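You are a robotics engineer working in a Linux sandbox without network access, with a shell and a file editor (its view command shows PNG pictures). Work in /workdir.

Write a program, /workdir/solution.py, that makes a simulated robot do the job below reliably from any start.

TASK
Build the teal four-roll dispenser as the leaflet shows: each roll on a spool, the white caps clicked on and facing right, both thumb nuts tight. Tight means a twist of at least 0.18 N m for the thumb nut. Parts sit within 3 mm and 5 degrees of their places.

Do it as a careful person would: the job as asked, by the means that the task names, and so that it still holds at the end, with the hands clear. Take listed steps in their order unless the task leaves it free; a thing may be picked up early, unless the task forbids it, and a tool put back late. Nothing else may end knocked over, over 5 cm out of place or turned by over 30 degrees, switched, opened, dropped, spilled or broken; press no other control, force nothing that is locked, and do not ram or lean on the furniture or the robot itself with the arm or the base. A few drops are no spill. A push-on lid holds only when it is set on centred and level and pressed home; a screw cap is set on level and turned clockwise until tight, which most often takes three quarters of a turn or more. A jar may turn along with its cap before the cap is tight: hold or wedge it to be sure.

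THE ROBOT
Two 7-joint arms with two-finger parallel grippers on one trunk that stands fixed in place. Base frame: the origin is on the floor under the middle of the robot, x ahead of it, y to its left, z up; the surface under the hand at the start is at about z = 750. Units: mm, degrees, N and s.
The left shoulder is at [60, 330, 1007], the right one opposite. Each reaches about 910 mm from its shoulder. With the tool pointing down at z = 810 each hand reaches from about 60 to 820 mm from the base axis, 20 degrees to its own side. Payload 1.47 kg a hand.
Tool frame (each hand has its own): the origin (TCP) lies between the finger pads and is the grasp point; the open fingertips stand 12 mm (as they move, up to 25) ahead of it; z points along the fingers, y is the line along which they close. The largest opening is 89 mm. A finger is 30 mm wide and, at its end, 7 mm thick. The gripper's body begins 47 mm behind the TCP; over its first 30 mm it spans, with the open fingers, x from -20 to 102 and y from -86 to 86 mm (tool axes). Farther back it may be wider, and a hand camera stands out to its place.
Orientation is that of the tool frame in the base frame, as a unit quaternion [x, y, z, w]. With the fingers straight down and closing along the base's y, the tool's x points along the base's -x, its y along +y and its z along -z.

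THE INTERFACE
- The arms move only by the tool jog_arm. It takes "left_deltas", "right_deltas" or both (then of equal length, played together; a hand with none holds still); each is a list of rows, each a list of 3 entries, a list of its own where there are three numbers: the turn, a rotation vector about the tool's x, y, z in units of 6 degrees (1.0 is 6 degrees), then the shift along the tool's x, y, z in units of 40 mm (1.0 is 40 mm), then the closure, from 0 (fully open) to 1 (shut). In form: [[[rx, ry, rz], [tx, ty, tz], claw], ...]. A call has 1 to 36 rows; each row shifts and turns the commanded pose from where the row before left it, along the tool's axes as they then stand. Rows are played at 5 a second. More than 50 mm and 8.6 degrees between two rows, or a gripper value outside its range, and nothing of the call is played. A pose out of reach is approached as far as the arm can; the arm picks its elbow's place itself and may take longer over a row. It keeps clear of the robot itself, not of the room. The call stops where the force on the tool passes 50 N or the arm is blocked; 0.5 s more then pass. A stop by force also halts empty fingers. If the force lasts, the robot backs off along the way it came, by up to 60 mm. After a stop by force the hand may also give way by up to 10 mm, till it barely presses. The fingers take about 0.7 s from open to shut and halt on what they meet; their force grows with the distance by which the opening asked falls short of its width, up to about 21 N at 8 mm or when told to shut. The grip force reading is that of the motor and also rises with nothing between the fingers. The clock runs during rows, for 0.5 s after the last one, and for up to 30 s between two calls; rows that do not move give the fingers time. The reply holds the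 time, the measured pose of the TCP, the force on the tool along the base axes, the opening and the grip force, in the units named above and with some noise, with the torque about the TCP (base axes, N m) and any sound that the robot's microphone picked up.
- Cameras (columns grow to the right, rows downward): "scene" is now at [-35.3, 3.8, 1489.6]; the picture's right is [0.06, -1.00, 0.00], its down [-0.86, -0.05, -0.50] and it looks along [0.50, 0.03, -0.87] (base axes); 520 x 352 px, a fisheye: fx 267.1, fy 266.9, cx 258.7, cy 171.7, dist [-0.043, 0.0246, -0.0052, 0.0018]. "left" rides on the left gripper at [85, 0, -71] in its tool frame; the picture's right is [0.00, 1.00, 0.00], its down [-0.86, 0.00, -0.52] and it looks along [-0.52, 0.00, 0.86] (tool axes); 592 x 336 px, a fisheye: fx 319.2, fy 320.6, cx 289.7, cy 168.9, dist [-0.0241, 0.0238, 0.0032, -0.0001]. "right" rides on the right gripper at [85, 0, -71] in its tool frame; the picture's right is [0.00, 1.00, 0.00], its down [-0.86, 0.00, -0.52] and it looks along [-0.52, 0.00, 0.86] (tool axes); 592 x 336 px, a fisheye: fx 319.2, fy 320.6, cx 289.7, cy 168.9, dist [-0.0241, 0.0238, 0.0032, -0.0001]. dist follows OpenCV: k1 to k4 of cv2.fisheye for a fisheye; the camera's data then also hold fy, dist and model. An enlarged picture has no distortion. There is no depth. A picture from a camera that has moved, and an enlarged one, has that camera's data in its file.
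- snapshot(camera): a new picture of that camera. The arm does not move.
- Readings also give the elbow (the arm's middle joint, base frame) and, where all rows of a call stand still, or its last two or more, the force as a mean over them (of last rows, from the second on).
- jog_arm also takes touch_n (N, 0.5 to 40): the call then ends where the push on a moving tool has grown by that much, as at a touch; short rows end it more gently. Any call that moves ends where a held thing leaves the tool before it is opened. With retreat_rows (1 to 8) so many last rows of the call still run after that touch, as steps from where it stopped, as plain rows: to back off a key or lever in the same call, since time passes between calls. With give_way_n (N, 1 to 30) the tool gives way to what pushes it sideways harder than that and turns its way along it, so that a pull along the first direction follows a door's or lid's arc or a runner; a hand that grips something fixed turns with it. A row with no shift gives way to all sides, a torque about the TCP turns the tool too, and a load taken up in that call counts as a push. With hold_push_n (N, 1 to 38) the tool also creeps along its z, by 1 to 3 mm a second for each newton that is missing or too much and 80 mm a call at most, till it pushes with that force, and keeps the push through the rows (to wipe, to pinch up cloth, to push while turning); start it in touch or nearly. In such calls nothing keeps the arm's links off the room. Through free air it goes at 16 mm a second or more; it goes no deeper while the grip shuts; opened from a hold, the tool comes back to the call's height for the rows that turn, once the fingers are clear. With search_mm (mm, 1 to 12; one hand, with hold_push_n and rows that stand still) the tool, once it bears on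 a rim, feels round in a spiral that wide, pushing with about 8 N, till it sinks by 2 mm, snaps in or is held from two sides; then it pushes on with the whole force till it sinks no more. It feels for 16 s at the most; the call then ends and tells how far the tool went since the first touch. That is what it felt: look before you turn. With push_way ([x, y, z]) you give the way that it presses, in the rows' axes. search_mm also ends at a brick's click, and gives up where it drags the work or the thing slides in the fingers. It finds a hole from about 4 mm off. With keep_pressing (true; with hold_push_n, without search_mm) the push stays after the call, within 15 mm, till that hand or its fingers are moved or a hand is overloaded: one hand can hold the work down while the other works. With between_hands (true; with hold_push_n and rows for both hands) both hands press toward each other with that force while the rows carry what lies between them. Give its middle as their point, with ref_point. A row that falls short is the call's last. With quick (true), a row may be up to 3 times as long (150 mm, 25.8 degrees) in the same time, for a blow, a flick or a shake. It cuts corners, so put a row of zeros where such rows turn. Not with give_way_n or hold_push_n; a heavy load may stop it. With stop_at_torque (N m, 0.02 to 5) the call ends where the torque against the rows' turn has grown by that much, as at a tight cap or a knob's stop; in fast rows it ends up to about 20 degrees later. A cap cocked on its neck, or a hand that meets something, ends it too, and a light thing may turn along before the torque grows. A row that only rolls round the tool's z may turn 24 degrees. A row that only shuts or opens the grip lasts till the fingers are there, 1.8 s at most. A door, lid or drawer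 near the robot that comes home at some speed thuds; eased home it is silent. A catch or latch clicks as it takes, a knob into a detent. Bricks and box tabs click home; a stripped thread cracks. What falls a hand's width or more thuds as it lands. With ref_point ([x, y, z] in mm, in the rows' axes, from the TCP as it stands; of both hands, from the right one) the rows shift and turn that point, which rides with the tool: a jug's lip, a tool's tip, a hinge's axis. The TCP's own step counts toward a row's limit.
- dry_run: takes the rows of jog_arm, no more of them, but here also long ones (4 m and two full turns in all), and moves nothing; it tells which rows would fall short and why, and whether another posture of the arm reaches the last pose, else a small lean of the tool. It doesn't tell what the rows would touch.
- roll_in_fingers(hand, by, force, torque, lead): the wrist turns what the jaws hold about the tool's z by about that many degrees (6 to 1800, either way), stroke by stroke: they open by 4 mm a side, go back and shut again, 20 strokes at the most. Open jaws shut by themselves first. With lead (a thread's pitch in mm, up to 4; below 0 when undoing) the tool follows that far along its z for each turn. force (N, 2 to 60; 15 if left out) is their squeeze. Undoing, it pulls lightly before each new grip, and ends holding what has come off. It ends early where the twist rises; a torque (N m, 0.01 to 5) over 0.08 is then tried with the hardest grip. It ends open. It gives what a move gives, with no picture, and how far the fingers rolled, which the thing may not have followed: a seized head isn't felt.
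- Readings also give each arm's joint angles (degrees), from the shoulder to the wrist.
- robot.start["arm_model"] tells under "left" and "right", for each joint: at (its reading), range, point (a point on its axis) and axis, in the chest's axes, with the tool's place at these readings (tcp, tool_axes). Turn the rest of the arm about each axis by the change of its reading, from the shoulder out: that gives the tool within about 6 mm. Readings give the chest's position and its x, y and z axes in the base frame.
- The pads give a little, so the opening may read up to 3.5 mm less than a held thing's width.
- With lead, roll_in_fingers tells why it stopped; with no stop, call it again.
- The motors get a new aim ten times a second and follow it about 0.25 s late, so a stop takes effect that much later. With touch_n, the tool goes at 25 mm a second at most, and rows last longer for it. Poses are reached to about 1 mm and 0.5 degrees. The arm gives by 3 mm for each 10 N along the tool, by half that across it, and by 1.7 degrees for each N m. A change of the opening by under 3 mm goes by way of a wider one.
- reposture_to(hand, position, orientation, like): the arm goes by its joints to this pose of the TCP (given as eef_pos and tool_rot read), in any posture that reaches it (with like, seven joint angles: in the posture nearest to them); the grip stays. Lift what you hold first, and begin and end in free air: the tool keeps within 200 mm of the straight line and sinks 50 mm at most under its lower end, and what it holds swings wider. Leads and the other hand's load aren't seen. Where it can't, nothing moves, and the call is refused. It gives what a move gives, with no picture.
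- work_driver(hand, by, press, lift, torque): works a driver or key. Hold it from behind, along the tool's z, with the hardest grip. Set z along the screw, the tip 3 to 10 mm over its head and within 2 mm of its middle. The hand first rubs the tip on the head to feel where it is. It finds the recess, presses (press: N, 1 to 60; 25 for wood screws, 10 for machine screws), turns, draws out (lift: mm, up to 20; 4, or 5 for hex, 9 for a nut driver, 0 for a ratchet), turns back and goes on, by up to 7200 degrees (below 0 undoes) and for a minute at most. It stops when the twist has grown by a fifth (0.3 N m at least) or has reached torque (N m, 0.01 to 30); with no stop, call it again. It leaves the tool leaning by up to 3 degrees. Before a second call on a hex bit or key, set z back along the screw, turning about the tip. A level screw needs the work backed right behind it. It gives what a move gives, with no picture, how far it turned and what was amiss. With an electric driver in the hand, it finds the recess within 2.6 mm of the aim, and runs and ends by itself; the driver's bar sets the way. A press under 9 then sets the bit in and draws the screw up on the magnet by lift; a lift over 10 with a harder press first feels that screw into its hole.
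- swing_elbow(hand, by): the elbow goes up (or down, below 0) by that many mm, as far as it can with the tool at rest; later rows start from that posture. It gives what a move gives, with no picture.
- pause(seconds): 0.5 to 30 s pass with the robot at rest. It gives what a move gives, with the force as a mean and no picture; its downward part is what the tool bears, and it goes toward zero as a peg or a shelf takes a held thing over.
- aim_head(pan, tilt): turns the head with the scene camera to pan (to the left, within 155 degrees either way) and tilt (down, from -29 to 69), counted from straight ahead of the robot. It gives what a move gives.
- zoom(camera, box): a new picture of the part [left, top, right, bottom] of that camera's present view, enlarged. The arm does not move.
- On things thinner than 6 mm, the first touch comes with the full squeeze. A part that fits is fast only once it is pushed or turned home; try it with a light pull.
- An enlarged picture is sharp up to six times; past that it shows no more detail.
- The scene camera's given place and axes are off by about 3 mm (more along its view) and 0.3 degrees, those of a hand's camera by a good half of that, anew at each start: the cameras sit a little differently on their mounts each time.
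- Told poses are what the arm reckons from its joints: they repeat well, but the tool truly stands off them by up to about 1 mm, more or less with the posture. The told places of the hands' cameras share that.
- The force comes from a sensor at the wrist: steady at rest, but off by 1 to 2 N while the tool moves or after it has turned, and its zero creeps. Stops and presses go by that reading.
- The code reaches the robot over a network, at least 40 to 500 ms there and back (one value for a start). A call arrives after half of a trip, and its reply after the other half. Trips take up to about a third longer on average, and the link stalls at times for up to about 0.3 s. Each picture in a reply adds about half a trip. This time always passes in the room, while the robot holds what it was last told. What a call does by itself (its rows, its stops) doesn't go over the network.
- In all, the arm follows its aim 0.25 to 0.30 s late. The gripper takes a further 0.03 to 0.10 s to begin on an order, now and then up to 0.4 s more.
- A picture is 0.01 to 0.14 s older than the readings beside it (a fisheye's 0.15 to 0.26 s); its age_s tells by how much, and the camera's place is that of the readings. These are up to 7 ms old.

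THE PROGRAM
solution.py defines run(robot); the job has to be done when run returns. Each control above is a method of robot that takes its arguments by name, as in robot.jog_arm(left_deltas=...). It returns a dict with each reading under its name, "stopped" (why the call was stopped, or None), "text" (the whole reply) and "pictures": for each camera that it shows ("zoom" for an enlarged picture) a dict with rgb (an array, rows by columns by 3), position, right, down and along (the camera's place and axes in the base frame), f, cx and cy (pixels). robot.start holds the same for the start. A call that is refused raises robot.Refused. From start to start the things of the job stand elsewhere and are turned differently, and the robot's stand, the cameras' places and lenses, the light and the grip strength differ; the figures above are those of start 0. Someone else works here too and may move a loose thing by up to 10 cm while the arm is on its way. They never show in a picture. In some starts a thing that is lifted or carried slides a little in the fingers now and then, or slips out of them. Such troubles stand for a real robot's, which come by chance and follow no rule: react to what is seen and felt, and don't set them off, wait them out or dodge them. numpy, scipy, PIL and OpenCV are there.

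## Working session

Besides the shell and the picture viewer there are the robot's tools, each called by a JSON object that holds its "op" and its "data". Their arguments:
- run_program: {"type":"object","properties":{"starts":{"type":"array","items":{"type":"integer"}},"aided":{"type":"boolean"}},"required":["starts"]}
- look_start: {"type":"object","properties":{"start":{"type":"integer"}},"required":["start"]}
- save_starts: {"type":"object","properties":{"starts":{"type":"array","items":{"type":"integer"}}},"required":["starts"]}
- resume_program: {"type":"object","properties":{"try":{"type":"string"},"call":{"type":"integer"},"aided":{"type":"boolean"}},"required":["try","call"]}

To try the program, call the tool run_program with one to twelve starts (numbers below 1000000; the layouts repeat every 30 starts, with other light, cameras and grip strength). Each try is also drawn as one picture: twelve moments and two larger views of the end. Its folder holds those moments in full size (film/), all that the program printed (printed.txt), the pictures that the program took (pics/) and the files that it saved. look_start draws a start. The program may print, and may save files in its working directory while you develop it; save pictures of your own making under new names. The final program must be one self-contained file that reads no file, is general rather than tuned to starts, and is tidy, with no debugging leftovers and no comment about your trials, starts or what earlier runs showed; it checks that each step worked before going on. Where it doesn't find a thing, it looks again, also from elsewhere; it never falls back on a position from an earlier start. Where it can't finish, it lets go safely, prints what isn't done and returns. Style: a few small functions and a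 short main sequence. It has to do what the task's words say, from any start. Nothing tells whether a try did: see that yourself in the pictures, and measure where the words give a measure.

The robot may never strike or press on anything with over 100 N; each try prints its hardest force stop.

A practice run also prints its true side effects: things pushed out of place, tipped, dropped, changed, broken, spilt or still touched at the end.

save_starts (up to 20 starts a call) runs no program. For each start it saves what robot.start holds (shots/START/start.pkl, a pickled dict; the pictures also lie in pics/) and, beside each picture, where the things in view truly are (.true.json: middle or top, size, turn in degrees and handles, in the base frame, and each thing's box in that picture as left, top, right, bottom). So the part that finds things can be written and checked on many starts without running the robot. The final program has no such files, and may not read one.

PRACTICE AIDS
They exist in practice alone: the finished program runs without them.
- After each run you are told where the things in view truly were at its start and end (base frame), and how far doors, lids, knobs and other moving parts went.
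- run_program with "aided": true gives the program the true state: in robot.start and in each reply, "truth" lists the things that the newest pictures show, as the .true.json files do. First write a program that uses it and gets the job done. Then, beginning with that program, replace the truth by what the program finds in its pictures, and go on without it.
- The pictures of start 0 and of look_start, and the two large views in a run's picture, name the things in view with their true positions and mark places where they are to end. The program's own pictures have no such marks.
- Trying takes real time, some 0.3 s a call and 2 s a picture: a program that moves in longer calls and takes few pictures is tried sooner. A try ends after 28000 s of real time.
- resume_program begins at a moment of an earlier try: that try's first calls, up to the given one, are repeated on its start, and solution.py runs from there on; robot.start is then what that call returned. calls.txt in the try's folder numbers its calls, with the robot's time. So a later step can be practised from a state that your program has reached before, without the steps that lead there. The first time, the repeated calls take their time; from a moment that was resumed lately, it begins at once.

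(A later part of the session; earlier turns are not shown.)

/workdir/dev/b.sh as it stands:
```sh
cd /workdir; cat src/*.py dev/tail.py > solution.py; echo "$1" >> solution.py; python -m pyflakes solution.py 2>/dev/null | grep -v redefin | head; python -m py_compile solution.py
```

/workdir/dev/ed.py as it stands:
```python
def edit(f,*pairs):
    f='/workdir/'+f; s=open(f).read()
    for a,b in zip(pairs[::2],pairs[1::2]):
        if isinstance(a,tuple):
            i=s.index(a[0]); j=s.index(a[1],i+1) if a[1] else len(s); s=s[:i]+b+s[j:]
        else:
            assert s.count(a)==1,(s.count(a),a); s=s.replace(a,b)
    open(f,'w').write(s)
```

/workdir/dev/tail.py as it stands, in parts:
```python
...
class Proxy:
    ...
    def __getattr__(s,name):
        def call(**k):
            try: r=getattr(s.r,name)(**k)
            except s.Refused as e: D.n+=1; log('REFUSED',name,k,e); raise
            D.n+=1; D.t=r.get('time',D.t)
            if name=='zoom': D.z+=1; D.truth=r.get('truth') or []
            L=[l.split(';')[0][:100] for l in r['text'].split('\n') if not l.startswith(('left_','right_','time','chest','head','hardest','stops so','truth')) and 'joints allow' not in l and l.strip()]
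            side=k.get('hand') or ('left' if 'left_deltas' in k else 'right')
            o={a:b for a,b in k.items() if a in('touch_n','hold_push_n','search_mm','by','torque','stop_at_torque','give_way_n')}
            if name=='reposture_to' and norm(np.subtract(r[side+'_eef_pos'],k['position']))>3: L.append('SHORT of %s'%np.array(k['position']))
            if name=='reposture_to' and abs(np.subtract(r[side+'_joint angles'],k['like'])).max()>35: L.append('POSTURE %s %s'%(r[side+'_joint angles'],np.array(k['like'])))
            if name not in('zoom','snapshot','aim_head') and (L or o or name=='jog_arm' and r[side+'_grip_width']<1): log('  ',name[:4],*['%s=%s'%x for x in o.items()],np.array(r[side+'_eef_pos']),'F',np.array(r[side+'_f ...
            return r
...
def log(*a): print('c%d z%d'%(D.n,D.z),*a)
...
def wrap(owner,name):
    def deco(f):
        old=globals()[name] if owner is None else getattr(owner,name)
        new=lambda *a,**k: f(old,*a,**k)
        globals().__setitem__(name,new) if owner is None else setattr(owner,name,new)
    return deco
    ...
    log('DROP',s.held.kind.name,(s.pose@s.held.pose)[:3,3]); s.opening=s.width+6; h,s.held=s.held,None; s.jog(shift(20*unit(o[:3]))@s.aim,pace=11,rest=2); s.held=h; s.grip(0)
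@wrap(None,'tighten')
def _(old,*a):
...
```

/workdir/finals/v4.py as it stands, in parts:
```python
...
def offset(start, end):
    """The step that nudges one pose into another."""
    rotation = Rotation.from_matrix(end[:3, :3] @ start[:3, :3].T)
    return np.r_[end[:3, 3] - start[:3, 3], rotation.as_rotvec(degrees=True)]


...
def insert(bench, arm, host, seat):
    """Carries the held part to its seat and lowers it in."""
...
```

View /workdir/pics/m.png

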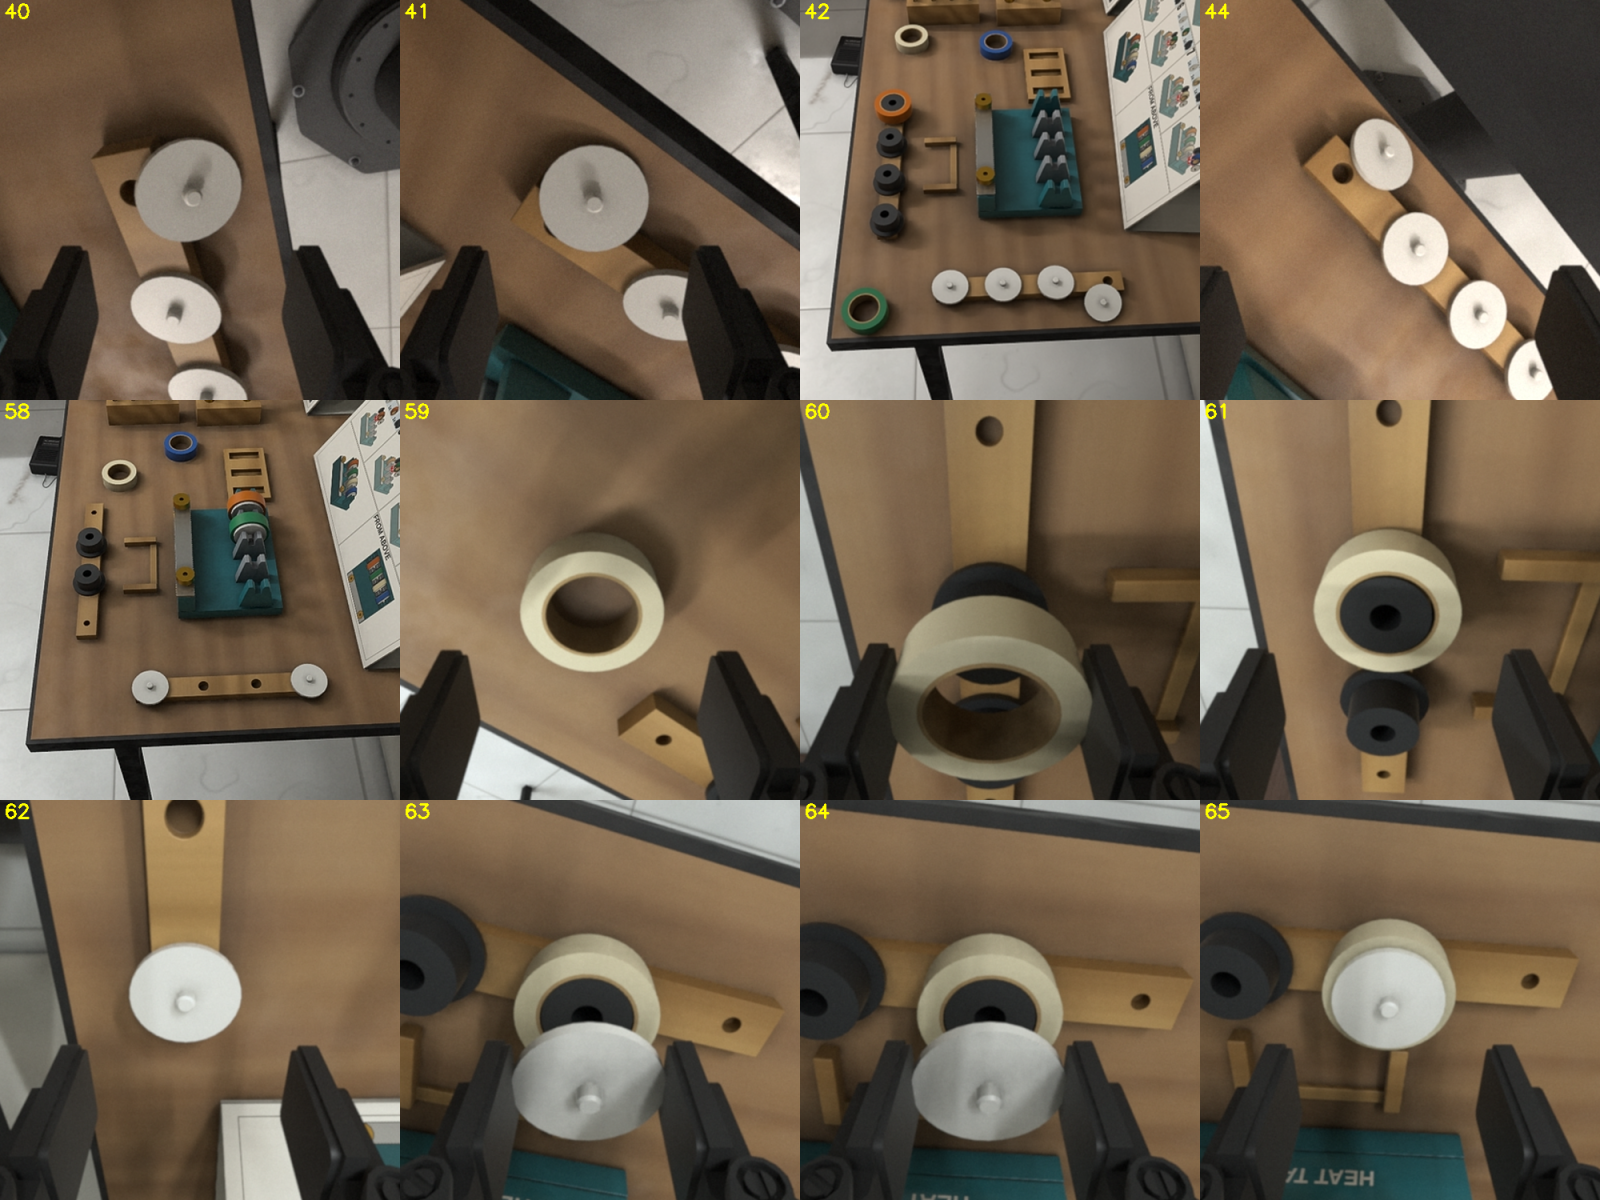

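```bash
cd /workdir && python - <<'E'
import sys; sys.path.insert(0,'dev')
from ed import edit
edit('dev/tail.py'," or name=='jog_arm' and r[side+'_grip_width']<1","","@wrap(None,'tighten')","""@wrap(None,'lift')
def _(old,b,g):
    try: old(b,g)
    except Trouble as e:
        if g: log('  LIFTFAIL w',g.arm.width,g.arm.pose[:3,3],offset(g.pose,g.arm.pose)); b.robot.snapshot(camera=g.arm.side)
        raise
@wrap(None,'tighten')""")
E
sh dev/b.sh "FAST=True; TRIES=8"; cat dev/l.py
```

```text
import sys,glob,re
for d in sorted(glob.glob('/workdir/runs/%s*'%sys.argv[1])):
    out=['== '+d[-12:]]; last=None
    for l in open(d+'/log.txt'):
        l=re.sub(r'\[ ','[',re.sub(' +',' ',l.strip())); m=re.match(r'c(\d+) z(-?\d+) (.*)',l); c,z,t=m.groups() if m else ('','',l)
        if t.startswith('DROP'): out.append('\nc%s %s'%(c,re.sub(r'\.\d*','',t)))
        elif t.startswith('SEEK'): out.append('| z%s%s'%(z,t[4:]))
        elif t.startswith('PEER'): out.append('P')
        elif 'RESCUE' in t: out.append('R')
        elif 'plan inf' in t: out.append('X')
        elif re.search('REFUSED|END|blocked|leant|passed|overload|pop|crack',t) or 'POSTURE' in t and 'left the' not in t: out.append('\n'+l[:200])
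        elif not m and t and 'slipped out' not in t: out.append('<%s>'%t[:150].split(': ',1)[-1].replace('had to be set down first','SETDOWN').replace('is not where it was expected','GONE').replace('the ',''))
        elif 'left the tool' in t and 'w 0' in t: out.append('\nc%s SLIP'%c)
    print('\n'.join(x[:int(sys.argv[2]) if sys.argv[2:] else 700] for x in ' '.join(out).split('\n')))
```

{"op": "run_program", "data": {"starts": [3000,3008,2022,2023,2024,2025,2026,2027,2028,2029,2030,2031], "aided": true}}

```text
start 3000: the program ran to its end; ended at 964 s after 642 calls; force stops 0; side effects: none; picture: runs/062_start3000/film.png
truly, at the start (base frame, mm): reel support middle [762.0, -122.0, 785.0], turned 180.0 degrees; reel support middle [720.0, -122.0, 785.0], turned 180.0 degrees; reel support middle [678.0, -122.0, 785.0], turned 180.0 degrees; tape spool middle [640.0, 133.0, 771.0], turned 180.0 degrees; orange tape roll middle [708.0, -33.0, 759.0], turned 180.0 degrees; tape spool middle [570.0, 133.0, 771.0], turned -180.0 degrees; green tape roll middle [298.0, 154.0, 759.0], turned -84.0 degrees; tape spool middle [497.0, 165.0, 765.0], turned 69.0 degrees; cream tape roll middle [817.0, 111.0, 759.0], turned -124.0 degrees; tape spool middle [430.0, 133.0, 771.0], turned -180.0 degrees; blue tape roll middle [794.0, -39.0, 759.0], turned -103.0 degrees; tear plate middle [533.0, 59.0, 764.0], turned 172.0 degrees; spool cap middle [323.0, 43.0, 765.0], turned -180.0 degrees; spool cap middle [323.0, -27.0, 765.0], turned 180.0 degrees; spool cap middle [323.0, -97.0, 765.0], turned 180.0 degrees; spool cap middle [299.0, -162.0, 761.0], turned -174.0 degrees
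truly, at the end (base frame, mm): reel support middle [492.0, -109.0, 787.0], turned -180.0 degrees; reel support middle [578.0, -109.0, 787.0], turned -180.0 degrees; reel support middle [535.0, -109.0, 787.0], turned -180.0 degrees; tape spool middle [604.0, -110.0, 806.0], turned 90.0 degrees; orange tape roll middle [600.0, -109.0, 805.0], turned 90.0 degrees; tape spool middle [519.0, -109.0, 806.0], turned 90.0 degrees; green tape roll middle [557.0, -109.0, 805.0], turned 90.0 degrees; tape spool middle [476.0, -110.0, 806.0], turned -90.0 degrees; cream tape roll middle [514.0, -109.0, 805.0], turned 90.0 degrees; tape spool middle [562.0, -108.0, 806.0], turned 90.0 degrees; blue tape roll middle [471.0, -109.0, 805.0], turned 90.0 degrees; tear plate middle [535.0, -9.0, 807.0], turned -180.0 degrees; spool cap middle [547.0, -109.0, 806.0], turned 90.0 degrees; spool cap middle [504.0, -109.0, 806.0], turned 92.0 degrees; spool cap middle [461.0, -110.0, 806.0], turned 90.0 degrees; spool cap middle [589.0, -110.0, 806.0], turned -90.0 degrees

start 3008: the program ran to its end; ended at 1045 s after 653 calls; force stops 0; side effects: none; picture: runs/062_start3008/film.png
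truly, at the start (base frame, mm): reel support middle [762.0, -122.0, 785.0], turned 180.0 degrees; reel support middle [720.0, -122.0, 785.0], turned 180.0 degrees; reel support middle [678.0, -122.0, 785.0], turned 180.0 degrees; tape spool middle [640.0, 106.0, 767.0], turned -76.0 degrees; orange tape roll middle [682.0, 24.0, 759.0], turned 176.0 degrees; tape spool middle [570.0, 133.0, 771.0], turned 180.0 degrees; green tape roll middle [350.0, 150.0, 759.0], turned -44.0 degrees; tape spool middle [500.0, 133.0, 771.0], turned 180.0 degrees; cream tape roll middle [776.0, 114.0, 759.0], turned -158.0 degrees; tape spool middle [393.0, 60.0, 765.0], turned 159.0 degrees; blue tape roll middle [769.0, -14.0, 759.0], turned 175.0 degrees; tear plate middle [535.0, 61.0, 764.0], turned 180.0 degrees; spool cap middle [323.0, 43.0, 765.0], turned 180.0 degrees; spool cap middle [323.0, -27.0, 765.0], turned 180.0 degrees; spool cap middle [323.0, -97.0, 765.0], turned 180.0 degrees; spool cap middle [323.0, -167.0, 765.0], turned 180.0 degrees
truly, at the end (base frame, mm): reel support middle [493.0, -109.0, 787.0], turned 180.0 degrees; reel support middle [578.0, -109.0, 787.0], turned 180.0 degrees; reel support middle [535.0, -109.0, 787.0], turned 180.0 degrees; tape spool middle [605.0, -109.0, 806.0], turned -90.0 degrees; orange tape roll middle [600.0, -109.0, 805.0], turned 90.0 degrees; tape spool middle [520.0, -109.0, 806.0], turned 90.0 degrees; green tape roll middle [557.0, -110.0, 805.0], turned 90.0 degrees; tape spool middle [476.0, -109.0, 806.0], turned 89.0 degrees; cream tape roll middle [515.0, -109.0, 805.0], turned 91.0 degrees; tape spool middle [562.0, -110.0, 806.0], turned -90.0 degrees; blue tape roll middle [471.0, -109.0, 805.0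], turned 92.0 degrees; tear plate middle [534.0, -9.0, 807.0], turned 180.0 degrees; spool cap middle [504.0, -109.0, 806.0], turned 90.0 degrees; spool cap middle [547.0, -110.0, 806.0], turned 90.0 degrees; spool cap middle [590.0, -109.0, 806.0], turned -90.0 degrees; spool cap middle [461.0, -109.0, 806.0], turned 88.0 degrees

start 2022: the program ran to its end; ended at 1255 s after 742 calls; force stops 0; side effects: none; picture: runs/062_start2022/film.png
truly, at the start (base frame, mm): reel support middle [762.0, -122.0, 785.0], turned 180.0 degrees; reel support middle [720.0, -122.0, 785.0], turned 180.0 degrees; reel support middle [678.0, -122.0, 785.0], turned 180.0 degrees; tape spool middle [646.0, 165.0, 766.0], turned -123.0 degrees; orange tape roll middle [691.0, 54.0, 759.0], turned -172.0 degrees; tape spool middle [570.0, 133.0, 771.0], turned 180.0 degrees; green tape roll middle [327.0, 156.0, 759.0], turned 92.0 degrees; tape spool middle [500.0, 133.0, 771.0], turned 180.0 degrees; cream tape roll middle [789.0, 137.0, 759.0], turned 146.0 degrees; tape spool middle [412.0, 156.0, 767.0], turned -83.0 degrees; blue tape roll middle [793.0, 2.0, 759.0], turned -136.0 degrees; tear plate middle [538.0, 76.0, 764.0], turned -177.0 degrees; spool cap middle [323.0, 43.0, 765.0], turned 180.0 degrees; spool cap middle [323.0, -27.0, 765.0], turned 180.0 degrees; spool cap middle [323.0, -97.0, 765.0], turned 180.0 degrees; spool cap middle [315.0, -208.0, 760.0], turned 108.0 degrees
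truly, at the end (base frame, mm): reel support middle [491.0, -108.0, 787.0], turned 180.0 degrees; reel support middle [578.0, -108.0, 787.0], turned 180.0 degrees; reel support middle [535.0, -108.0, 787.0], turned 180.0 degrees; tape spool middle [604.0, -108.0, 806.0], turned 90.0 degrees; orange tape roll middle [598.0, -108.0, 805.0], turned 90.0 degrees; tape spool middle [518.0, -108.0, 806.0], turned 90.0 degrees; green tape roll middle [556.0, -108.0, 805.0], turned -90.0 degrees; tape spool middle [474.0, -108.0, 806.0], turned 90.0 degrees; cream tape roll middle [513.0, -108.0, 805.0], turned 90.0 degrees; tape spool middle [561.0, -108.0, 806.0], turned 90.0 degrees; blue tape roll middle [469.0, -108.0, 805.0], turned -90.0 degrees; tear plate middle [535.0, -9.0, 807.0], turned 180.0 degrees; spool cap middle [503.0, -108.0, 806.0], turned -90.0 degrees; spool cap middle [546.0, -108.0, 806.0], turned 90.0 degrees; spool cap middle [588.0, -108.0, 806.0], turned -89.0 degrees; spool cap middle [459.0, -108.0, 806.0], turned -90.0 degrees

start 2023: the program ran to its end; ended at 1596 s after 806 calls; force stops 0; side effects: none; picture: runs/062_start2023/film.png
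truly, at the start (base frame, mm): reel support middle [762.0, -122.0, 785.0], turned 180.0 degrees; reel support middle [720.0, -122.0, 785.0], turned 180.0 degrees; reel support middle [678.0, -122.0, 785.0], turned 180.0 degrees; tape spool middle [640.0, 133.0, 771.0], turned 180.0 degrees; orange tape roll middle [725.0, 46.0, 759.0], turned -178.0 degrees; tape spool middle [570.0, 133.0, 771.0], turned 180.0 degrees; green tape roll middle [331.0, 126.0, 759.0], turned 169.0 degrees; tape spool middle [500.0, 133.0, 771.0], turned 180.0 degrees; cream tape roll middle [752.0, 143.0, 759.0], turned -118.0 degrees; tape spool middle [430.0, 133.0, 771.0], turned 180.0 degrees; blue tape roll middle [796.0, -41.0, 759.0], turned 115.0 degrees; tear plate middle [540.0, 80.0, 764.0], turned -180.0 degrees; spool cap middle [323.0, 43.0, 765.0], turned 180.0 degrees; spool cap middle [323.0, -27.0, 765.0], turned 180.0 degrees; spool cap middle [323.0, -97.0, 765.0], turned 180.0 degrees; spool cap middle [285.0, -195.0, 759.0], turned 147.0 degrees
truly, at the end (base frame, mm): reel support middle [491.0, -109.0, 787.0], turned -180.0 degrees; reel support middle [578.0, -109.0, 787.0], turned -180.0 degrees; reel support middle [535.0, -109.0, 787.0], turned -180.0 degrees; orange tape roll middle [598.0, -108.0, 805.0], turned -90.0 degrees; tape spool middle [517.0, -110.0, 806.0], turned 90.0 degrees; green tape roll middle [556.0, -109.0, 805.0], turned -90.0 degrees; tape spool middle [475.0, -110.0, 806.0], turned 90.0 degrees; cream tape roll middle [512.0, -110.0, 805.0], turned -90.0 degrees; tape spool middle [561.0, -109.0, 806.0], turned 90.0 degrees; blue tape roll middle [469.0, -110.0, 805.0], turned 90.0 degrees; tear plate middle [534.0, -9.0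, 807.0], turned 0.0 degrees; spool cap middle [459.0, -110.0, 806.0], turned 90.0 degrees; spool cap middle [546.0, -109.0, 806.0], turned 90.0 degrees; spool cap middle [502.0, -110.0, 806.0], turned 90.0 degrees; spool cap middle [588.0, -108.0, 806.0], turned 90.0 degrees; thumb nut middle [465.0, -9.0, 822.0], turned 158.0 degrees

start 2024: the program ran to its end; ended at 1178 s after 759 calls; force stops 0; side effects: none; picture: runs/062_start2024/film.png
truly, at the start (base frame, mm): reel support middle [762.0, -222.0, 785.0], turned 180.0 degrees; reel support middle [720.0, -222.0, 785.0], turned 180.0 degrees; reel support middle [678.0, -222.0, 785.0], turned 180.0 degrees; tape spool middle [640.0, 33.0, 771.0], turned 180.0 degrees; orange tape roll middle [697.0, -79.0, 759.0], turned -170.0 degrees; tape spool middle [570.0, 33.0, 771.0], turned 180.0 degrees; green tape roll middle [336.0, 24.0, 759.0], turned 35.0 degrees; tape spool middle [503.0, 9.0, 767.0], turned -79.0 degrees; cream tape roll middle [790.0, 31.0, 759.0], turned 120.0 degrees; tape spool middle [426.0, 64.0, 766.0], turned -42.0 degrees; blue tape roll middle [806.0, -87.0, 759.0], turned 146.0 degrees; tear plate middle [535.0, -39.0, 764.0], turned 180.0 degrees; spool cap middle [323.0, -57.0, 765.0], turned 180.0 degrees; spool cap middle [323.0, -127.0, 765.0], turned 180.0 degrees; spool cap middle [323.0, -197.0, 765.0], turned 180.0 degrees; spool cap middle [315.0, -296.0, 761.0], turned -97.0 degrees
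truly, at the end (base frame, mm): reel support middle [535.0, -209.0, 787.0], turned 180.0 degrees; reel support middle [578.0, -209.0, 787.0], turned 180.0 degrees; reel support middle [492.0, -209.0, 787.0], turned -180.0 degrees; tape spool middle [604.0, -209.0, 806.0], turned 90.0 degrees; orange tape roll middle [598.0, -210.0, 805.0], turned 90.0 degrees; tape spool middle [518.0, -209.0, 806.0], turned 90.0 degrees; green tape roll middle [556.0, -209.0, 805.0], turned -90.0 degrees; tape spool middle [475.0, -209.0, 806.0], turned 90.0 degrees; cream tape roll middle [513.0, -209.0, 805.0], turned -90.0 degrees; tape spool middle [561.0, -209.0, 806.0], turned 90.0 degrees; blue tape roll middle [469.0, -210.0, 805.0], turned 90.0 degrees; tear plate middle [534.0, -109.0, 807.0], turned -180.0 degrees; spool cap middle [546.0, -209.0, 806.0], turned 90.0 degrees; spool cap middle [503.0, -209.0, 806.0], turned 90.0 degrees; spool cap middle [588.0, -209.0, 806.0], turned -90.0 degrees; spool cap middle [459.0, -209.0, 806.0], turned -90.0 degrees

start 2025: the program ran to its end; ended at 1111 s after 652 calls; force stops 0; side effects: none; picture: runs/062_start2025/film.png
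truly, at the start (base frame, mm): reel support middle [762.0, -122.0, 785.0], turned 180.0 degrees; reel support middle [720.0, -122.0, 785.0], turned 180.0 degrees; reel support middle [678.0, -122.0, 785.0], turned 180.0 degrees; tape spool middle [649.0, 175.0, 765.0], turned 32.0 degrees; orange tape roll middle [673.0, 65.0, 759.0], turned 179.0 degrees; tape spool middle [570.0, 133.0, 771.0], turned 180.0 degrees; green tape roll middle [332.0, 126.0, 759.0], turned -170.0 degrees; tape spool middle [500.0, 133.0, 771.0], turned 180.0 degrees; cream tape roll middle [794.0, 95.0, 759.0], turned 22.0 degrees; tape spool middle [430.0, 133.0, 771.0], turned 180.0 degrees; blue tape roll middle [727.0, -26.0, 759.0], turned 147.0 degrees; tear plate middle [531.0, 67.0, 764.0], turned 177.0 degrees; spool cap middle [323.0, 43.0, 765.0], turned 180.0 degrees; spool cap middle [323.0, -27.0, 765.0], turned 180.0 degrees; spool cap middle [323.0, -97.0, 765.0], turned 180.0 degrees; spool cap middle [318.0, -208.0, 760.0], turned 8.0 degrees
truly, at the end (base frame, mm): reel support middle [492.0, -109.0, 787.0], turned 180.0 degrees; reel support middle [578.0, -109.0, 787.0], turned -180.0 degrees; reel support middle [535.0, -109.0, 787.0], turned 180.0 degrees; tape spool middle [604.0, -109.0, 806.0], turned 91.0 degrees; orange tape roll middle [599.0, -109.0, 805.0], turned 90.0 degrees; tape spool middle [519.0, -110.0, 806.0], turned 90.0 degrees; green tape roll middle [556.0, -110.0, 805.0], turned -90.0 degrees; tape spool middle [475.0, -110.0, 806.0], turned 90.0 degrees; cream tape roll middle [514.0, -110.0, 805.0], turned -90.0 degrees; tape spool middle [561.0, -110.0, 806.0], turned -90.0 degrees; blue tape roll middle [470.0, -110.0, 805.0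], turned 90.0 degrees; tear plate middle [536.0, -10.0, 807.0], turned 180.0 degrees; spool cap middle [546.0, -110.0, 806.0], turned -90.0 degrees; spool cap middle [503.0, -110.0, 806.0], turned 90.0 degrees; spool cap middle [589.0, -110.0, 806.0], turned 90.0 degrees; spool cap middle [459.0, -110.0, 806.0], turned -92.0 degrees

start 2026: the program ran to its end; ended at 1022 s after 683 calls; force stops 0; side effects: none; picture: runs/062_start2026/film.png
truly, at the start (base frame, mm): reel support middle [762.0, -172.0, 785.0], turned 180.0 degrees; reel support middle [720.0, -172.0, 785.0], turned 180.0 degrees; reel support middle [678.0, -172.0, 785.0], turned 180.0 degrees; tape spool middle [640.0, 83.0, 771.0], turned 180.0 degrees; orange tape roll middle [715.0, -77.0, 759.0], turned 180.0 degrees; tape spool middle [570.0, 83.0, 771.0], turned 180.0 degrees; green tape roll middle [309.0, 81.0, 759.0], turned 124.0 degrees; tape spool middle [500.0, 83.0, 771.0], turned 180.0 degrees; cream tape roll middle [722.0, 30.0, 759.0], turned 119.0 degrees; tape spool middle [415.0, 107.0, 767.0], turned 165.0 degrees; blue tape roll middle [798.0, -75.0, 759.0], turned 100.0 degrees; tear plate middle [518.0, 21.0, 764.0], turned -179.0 degrees; spool cap middle [323.0, -7.0, 765.0], turned 180.0 degrees; spool cap middle [323.0, -77.0, 765.0], turned 180.0 degrees; spool cap middle [323.0, -147.0, 765.0], turned 180.0 degrees; spool cap middle [323.0, -217.0, 765.0], turned 180.0 degrees
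truly, at the end (base frame, mm): reel support middle [492.0, -159.0, 787.0], turned 180.0 degrees; reel support middle [578.0, -159.0, 787.0], turned 180.0 degrees; reel support middle [535.0, -159.0, 787.0], turned 180.0 degrees; tape spool middle [605.0, -160.0, 806.0], turned 90.0 degrees; orange tape roll middle [600.0, -160.0, 805.0], turned 90.0 degrees; tape spool middle [519.0, -159.0, 806.0], turned 90.0 degrees; green tape roll middle [557.0, -159.0, 805.0], turned -90.0 degrees; tape spool middle [475.0, -159.0, 806.0], turned 90.0 degrees; cream tape roll middle [514.0, -159.0, 805.0], turned 90.0 degrees; tape spool middle [562.0, -159.0, 806.0], turned -90.0 degrees; blue tape roll middle [470.0, -159.0, 805.0], turned 90.0 degrees; tear plate middle [535.0, -60.0, 807.0], turned -180.0 degrees; spool cap middle [460.0, -159.0, 806.0], turned 90.0 degrees; spool cap middle [547.0, -159.0, 806.0], turned 90.0 degrees; spool cap middle [504.0, -159.0, 806.0], turned 90.0 degrees; spool cap middle [589.0, -160.0, 806.0], turned 90.0 degrees

start 2027: the program ran to its end; ended at 1045 s after 697 calls; force stops 0; side effects: none; picture: runs/062_start2027/film.png
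truly, at the start (base frame, mm): reel support middle [762.0, -122.0, 785.0], turned 180.0 degrees; reel support middle [720.0, -122.0, 785.0], turned 180.0 degrees; reel support middle [678.0, -122.0, 785.0], turned 180.0 degrees; tape spool middle [668.0, 107.0, 766.0], turned -159.0 degrees; orange tape roll middle [693.0, 5.0, 759.0], turned 180.0 degrees; tape spool middle [570.0, 177.0, 765.0], turned -108.0 degrees; green tape roll middle [347.0, 124.0, 759.0], turned -109.0 degrees; tape spool middle [500.0, 133.0, 771.0], turned 180.0 degrees; cream tape roll middle [791.0, 171.0, 759.0], turned 36.0 degrees; tape spool middle [430.0, 133.0, 771.0], turned 180.0 degrees; blue tape roll middle [771.0, -11.0, 759.0], turned -88.0 degrees; tear plate middle [535.0, 61.0, 764.0], turned 180.0 degrees; spool cap middle [323.0, 43.0, 765.0], turned 180.0 degrees; spool cap middle [323.0, -27.0, 765.0], turned 180.0 degrees; spool cap middle [323.0, -97.0, 765.0], turned 180.0 degrees; spool cap middle [336.0, -202.0, 760.0], turned -173.0 degrees
truly, at the end (base frame, mm): reel support middle [492.0, -109.0, 787.0], turned 180.0 degrees; reel support middle [578.0, -109.0, 787.0], turned 180.0 degrees; reel support middle [535.0, -109.0, 787.0], turned 180.0 degrees; tape spool middle [604.0, -109.0, 806.0], turned 89.0 degrees; orange tape roll middle [599.0, -109.0, 805.0], turned 89.0 degrees; tape spool middle [518.0, -108.0, 806.0], turned -90.0 degrees; green tape roll middle [556.0, -108.0, 805.0], turned 90.0 degrees; tape spool middle [475.0, -108.0, 806.0], turned 90.0 degrees; cream tape roll middle [513.0, -109.0, 805.0], turned -90.0 degrees; tape spool middle [561.0, -108.0, 806.0], turned 93.0 degrees; blue tape roll middle [470.0, -108.0,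 805.0], turned -89.0 degrees; tear plate middle [534.0, -9.0, 807.0], turned 180.0 degrees; spool cap middle [589.0, -108.0, 806.0], turned -91.0 degrees; spool cap middle [546.0, -108.0, 806.0], turned 90.0 degrees; spool cap middle [503.0, -108.0, 806.0], turned -90.0 degrees; spool cap middle [460.0, -108.0, 806.0], turned 90.0 degrees

start 2028: the program ran to its end; ended at 972 s after 651 calls; force stops 0; side effects: none; picture: runs/062_start2028/film.png
truly, at the start (base frame, mm): reel support middle [762.0, -172.0, 785.0], turned 180.0 degrees; reel support middle [720.0, -172.0, 785.0], turned 180.0 degrees; reel support middle [678.0, -172.0, 785.0], turned 180.0 degrees; tape spool middle [640.0, 83.0, 771.0], turned 180.0 degrees; orange tape roll middle [699.0, -82.0, 759.0], turned -180.0 degrees; tape spool middle [570.0, 83.0, 771.0], turned -180.0 degrees; green tape roll middle [324.0, 111.0, 759.0], turned 38.0 degrees; tape spool middle [500.0, 83.0, 771.0], turned -180.0 degrees; cream tape roll middle [801.0, 81.0, 759.0], turned 79.0 degrees; tape spool middle [430.0, 83.0, 771.0], turned -180.0 degrees; blue tape roll middle [789.0, -71.0, 759.0], turned 116.0 degrees; tear plate middle [535.0, 11.0, 764.0], turned 180.0 degrees; spool cap middle [323.0, -7.0, 765.0], turned -180.0 degrees; spool cap middle [323.0, -77.0, 765.0], turned 180.0 degrees; spool cap middle [323.0, -147.0, 765.0], turned 180.0 degrees; spool cap middle [323.0, -253.0, 760.0], turned -14.0 degrees
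truly, at the end (base frame, mm): reel support middle [535.0, -159.0, 787.0], turned -180.0 degrees; reel support middle [578.0, -159.0, 787.0], turned -180.0 degrees; reel support middle [492.0, -159.0, 787.0], turned -180.0 degrees; tape spool middle [605.0, -159.0, 806.0], turned 90.0 degrees; orange tape roll middle [600.0, -159.0, 805.0], turned 90.0 degrees; tape spool middle [519.0, -159.0, 806.0], turned 90.0 degrees; green tape roll middle [556.0, -160.0, 805.0], turned -90.0 degrees; tape spool middle [476.0, -159.0, 806.0], turned 90.0 degrees; cream tape roll middle [514.0, -159.0, 805.0], turned -90.0 degrees; tape spool middle [562.0, -159.0, 806.0], turned -90.0 degrees; blue tape roll middle [471.0, -159.0, 805.0], turned 89.0 degrees; tear plate middle [535.0, -59.0, 807.0], turned -180.0 degrees; spool cap middle [460.0, -159.0, 806.0], turned 91.0 degrees; spool cap middle [546.0, -159.0, 806.0], turned 90.0 degrees; spool cap middle [589.0, -159.0, 806.0], turned -90.0 degrees; spool cap middle [504.0, -159.0, 806.0], turned -90.0 degrees

start 2029: the program ran to its end; ended at 1157 s after 602 calls; force stops 0; side effects: none; picture: runs/062_start2029/film.png
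truly, at the start (base frame, mm): reel support middle [762.0, -122.0, 785.0], turned 180.0 degrees; reel support middle [720.0, -122.0, 785.0], turned 180.0 degrees; reel support middle [678.0, -122.0, 785.0], turned 180.0 degrees; tape spool middle [640.0, 133.0, 771.0], turned 180.0 degrees; orange tape roll middle [679.0, 25.0, 759.0], turned -179.0 degrees; tape spool middle [570.0, 133.0, 771.0], turned 180.0 degrees; green tape roll middle [354.0, 144.0, 759.0], turned 98.0 degrees; tape spool middle [500.0, 133.0, 771.0], turned 180.0 degrees; cream tape roll middle [775.0, 93.0, 759.0], turned -105.0 degrees; tape spool middle [430.0, 133.0, 771.0], turned 180.0 degrees; blue tape roll middle [769.0, -5.0, 759.0], turned 118.0 degrees; tear plate middle [535.0, 61.0, 764.0], turned 180.0 degrees; spool cap middle [323.0, 43.0, 765.0], turned 180.0 degrees; spool cap middle [323.0, -27.0, 765.0], turned 180.0 degrees; spool cap middle [323.0, -97.0, 765.0], turned 180.0 degrees; spool cap middle [317.0, -200.0, 760.0], turned -164.0 degrees
truly, at the end (base frame, mm): reel support middle [492.0, -109.0, 787.0], turned -180.0 degrees; reel support middle [578.0, -109.0, 787.0], turned -180.0 degrees; reel support middle [535.0, -109.0, 787.0], turned -180.0 degrees; tape spool middle [605.0, -109.0, 806.0], turned 90.0 degrees; orange tape roll middle [600.0, -109.0, 805.0], turned 90.0 degrees; tape spool middle [518.0, -110.0, 806.0], turned 90.0 degrees; green tape roll middle [556.0, -109.0, 805.0], turned -89.0 degrees; tape spool middle [475.0, -110.0, 806.0], turned 90.0 degrees; cream tape roll middle [513.0, -110.0, 805.0], turned -90.0 degrees; tape spool middle [561.0, -109.0, 806.0], turned 90.0 degrees; blue tape roll middle [470.0, -110.0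, 805.0], turned -90.0 degrees; tear plate middle [534.0, -9.0, 807.0], turned -180.0 degrees; spool cap middle [546.0, -109.0, 806.0], turned 90.0 degrees; spool cap middle [503.0, -110.0, 806.0], turned 90.0 degrees; spool cap middle [590.0, -109.0, 806.0], turned -90.0 degrees; spool cap middle [459.0, -110.0, 806.0], turned -90.0 degrees

start 2030: the program ran to its end; ended at 1188 s after 682 calls; force stops 0; side effects: none; picture: runs/062_start2030/film.png
truly, at the start (base frame, mm): reel support middle [762.0, -122.0, 785.0], turned 180.0 degrees; reel support middle [720.0, -122.0, 785.0], turned 180.0 degrees; reel support middle [678.0, -122.0, 785.0], turned 180.0 degrees; tape spool middle [640.0, 133.0, 771.0], turned 180.0 degrees; orange tape roll middle [679.0, 47.0, 759.0], turned -175.0 degrees; tape spool middle [570.0, 133.0, 771.0], turned 180.0 degrees; green tape roll middle [334.0, 115.0, 759.0], turned 176.0 degrees; tape spool middle [500.0, 133.0, 771.0], turned 180.0 degrees; cream tape roll middle [795.0, 107.0, 759.0], turned 55.0 degrees; tape spool middle [428.0, 174.0, 765.0], turned 127.0 degrees; blue tape roll middle [771.0, -22.0, 759.0], turned -157.0 degrees; tear plate middle [537.0, 68.0, 764.0], turned 179.0 degrees; spool cap middle [323.0, 43.0, 765.0], turned 180.0 degrees; spool cap middle [323.0, -27.0, 765.0], turned 180.0 degrees; spool cap middle [323.0, -97.0, 765.0], turned 180.0 degrees; spool cap middle [323.0, -167.0, 765.0], turned 180.0 degrees
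truly, at the end (base frame, mm): reel support middle [492.0, -110.0, 787.0], turned -180.0 degrees; reel support middle [578.0, -109.0, 787.0], turned -180.0 degrees; reel support middle [535.0, -110.0, 787.0], turned -180.0 degrees; tape spool middle [605.0, -110.0, 806.0], turned 91.0 degrees; orange tape roll middle [600.0, -110.0, 805.0], turned 91.0 degrees; tape spool middle [518.0, -110.0, 806.0], turned 90.0 degrees; green tape roll middle [556.0, -110.0, 805.0], turned -90.0 degrees; tape spool middle [475.0, -110.0, 806.0], turned 90.0 degrees; cream tape roll middle [513.0, -110.0, 805.0], turned 86.0 degrees; tape spool middle [561.0, -110.0, 806.0], turned -90.0 degrees; blue tape roll middle [470.0, -110.0, 805.0], turned 90.0 degrees; tear plate middle [535.0, -10.0, 807.0], turned 180.0 degrees; spool cap middle [503.0, -110.0, 806.0], turned 90.0 degrees; spool cap middle [546.0, -110.0, 806.0], turned -79.0 degrees; spool cap middle [589.0, -110.0, 806.0], turned -89.0 degrees; spool cap middle [460.0, -110.0, 806.0], turned -91.0 degrees

start 2031: the program ran to its end; ended at 1106 s after 643 calls; force stops 0; side effects: none; picture: runs/062_start2031/film.png
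truly, at the start (base frame, mm): reel support middle [762.0, -122.0, 785.0], turned 180.0 degrees; reel support middle [720.0, -122.0, 785.0], turned 180.0 degrees; reel support middle [678.0, -122.0, 785.0], turned 180.0 degrees; tape spool middle [640.0, 133.0, 771.0], turned 180.0 degrees; orange tape roll middle [687.0, 51.0, 759.0], turned -173.0 degrees; tape spool middle [570.0, 133.0, 771.0], turned 180.0 degrees; green tape roll middle [332.0, 131.0, 759.0], turned -156.0 degrees; tape spool middle [500.0, 133.0, 771.0], turned 180.0 degrees; cream tape roll middle [768.0, 146.0, 759.0], turned -97.0 degrees; tape spool middle [430.0, 133.0, 771.0], turned 180.0 degrees; blue tape roll middle [780.0, 22.0, 759.0], turned -80.0 degrees; tear plate middle [535.0, 69.0, 764.0], turned 176.0 degrees; spool cap middle [323.0, 43.0, 765.0], turned 180.0 degrees; spool cap middle [323.0, -27.0, 765.0], turned 180.0 degrees; spool cap middle [323.0, -97.0, 765.0], turned 180.0 degrees; spool cap middle [323.0, -167.0, 765.0], turned 180.0 degrees
truly, at the end (base frame, mm): reel support middle [492.0, -109.0, 787.0], turned -180.0 degrees; reel support middle [578.0, -109.0, 787.0], turned 180.0 degrees; reel support middle [535.0, -109.0, 787.0], turned 180.0 degrees; tape spool middle [605.0, -109.0, 806.0], turned 90.0 degrees; orange tape roll middle [600.0, -109.0, 805.0], turned 90.0 degrees; tape spool middle [519.0, -109.0, 806.0], turned 90.0 degrees; green tape roll middle [557.0, -109.0, 805.0], turned -90.0 degrees; tape spool middle [476.0, -108.0, 806.0], turned 90.0 degrees; cream tape roll middle [514.0, -109.0, 805.0], turned -90.0 degrees; tape spool middle [562.0, -109.0, 806.0], turned -90.0 degrees; blue tape roll middle [470.0, -108.0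, 805.0], turned 90.0 degrees; tear plate middle [535.0, -9.0, 807.0], turned -180.0 degrees; spool cap middle [504.0, -109.0, 806.0], turned 90.0 degrees; spool cap middle [546.0, -109.0, 806.0], turned -88.0 degrees; spool cap middle [589.0, -109.0, 806.0], turned 90.0 degrees; spool cap middle [460.0, -108.0, 806.0], turned -90.0 degrees
```

```bash
cd /workdir && python dev/l.py 062 2>&1 | head -300; grep LIFTFAIL runs/062_*/log.txt
```

```text
== 62_start2022 <it does not go in> | z86 cap 0.88 [312 -208 762] t10 <The dispenser is built.> 
c742 z92 END t=1255 cpu=147 mem=288MB
== 62_start2023 <it tipped over in fingers> 
c142 SLIP | z23 tear plate 0.82 [541 99 750] t4 X X X <there is no way to grip it> X X X <there is no way to grip it> X X X <tear plate had to be drawn into open first> | z34 tear plate 0.81 [617 97 750] t2 X R R <tear plate SETDOWN> | z42 tear plate 0.85 [636 66 758] t5 <fingers met something on their way down> | z72 green roll 0.84 [357 115 759] t0 
c688 SLIP | z100 blue roll 0.95 [710 -7 757] t1 <The dispenser is built.> 
c806 z112 END t=1596 cpu=270 mem=294MB
== 62_start2024 <it tipped over in fingers> 
c414 SLIP | z57 cap 0.82 [361 -29 757] t179 R R <cap SETDOWN> | z61 cap 0.87 [696 -18 760] t3 <The dispenser is built.> 
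c759 z94 END t=1178 cpu=161 mem=287MB
== 62_start2025 <orange roll GONE> | z40 orange roll 0.87 [720 113 759] t0 <The dispenser is built.> 
c652 z84 END t=1111 cpu=134 mem=285MB
== 62_start2026 
c336 SLIP | z47 orange reel 0.84 [661 47 769] t15 <The dispenser is built.> 
c683 z86 END t=1022 cpu=140 mem=295MB
== 62_start2027 <fingers did not close on it> | z45 orange roll 0.81 [753 85 760] t2 <The dispenser is built.> 
c697 z91 END t=1045 cpu=143 mem=284MB
== 62_start2028 <fingers did not close on it> | z70 blue roll 0.93 [792 3 759] t1 <The dispenser is built.> 
c651 z79 END t=972 cpu=128 mem=289MB
== 62_start2029 <The dispenser is built.> 
c602 z77 END t=1157 cpu=122 mem=295MB
== 62_start2030 <orange roll GONE> | z41 orange roll 0.83 [671 -25 759] t0 <The dispenser is built.> 
c682 z91 END t=1188 cpu=140 mem=295MB
== 62_start2031 <it tipped over in fingers> 
c302 SLIP <stopped (left hand): held thing left tool; commanded pose is now measured one> | z44 orange reel 0.85 [674 78 769] t13 <The dispenser is built.> 
c643 z82 END t=1106 cpu=143 mem=297MB
== 62_start3000 <The dispenser is built.> 
c642 z80 END t=964 cpu=129 mem=295MB
== 62_start3008 <The dispenser is built.> 
c653 z84 END t=1045 cpu=136 mem=287MB
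runs/062_start2023/log.txt:c465 z69   LIFTFAIL w 70.0 [331.5 124.6 785.1] [ 2.  -1.2 11.7 -0.9 -0.7 -0.1]
runs/062_start2027/log.txt:c282 z42   LIFTFAIL w 0.0 [691.7   6.2 773.7] [-0.5 -0.4  0.3 -0.1 -0.   0.1]
runs/062_start2028/log.txt:c538 z67   LIFTFAIL w 0.0 [785.7 -68.  780.2] [-0.1 -0.  -0.6  0.1  0.   0.1]
runs/062_start2031/log.txt:c298 z41   LIFTFAIL w 8.0 [645.1 140.7 817.9] [-0.4  0.4 25.9 -0.  -0.1 -0.2]
```

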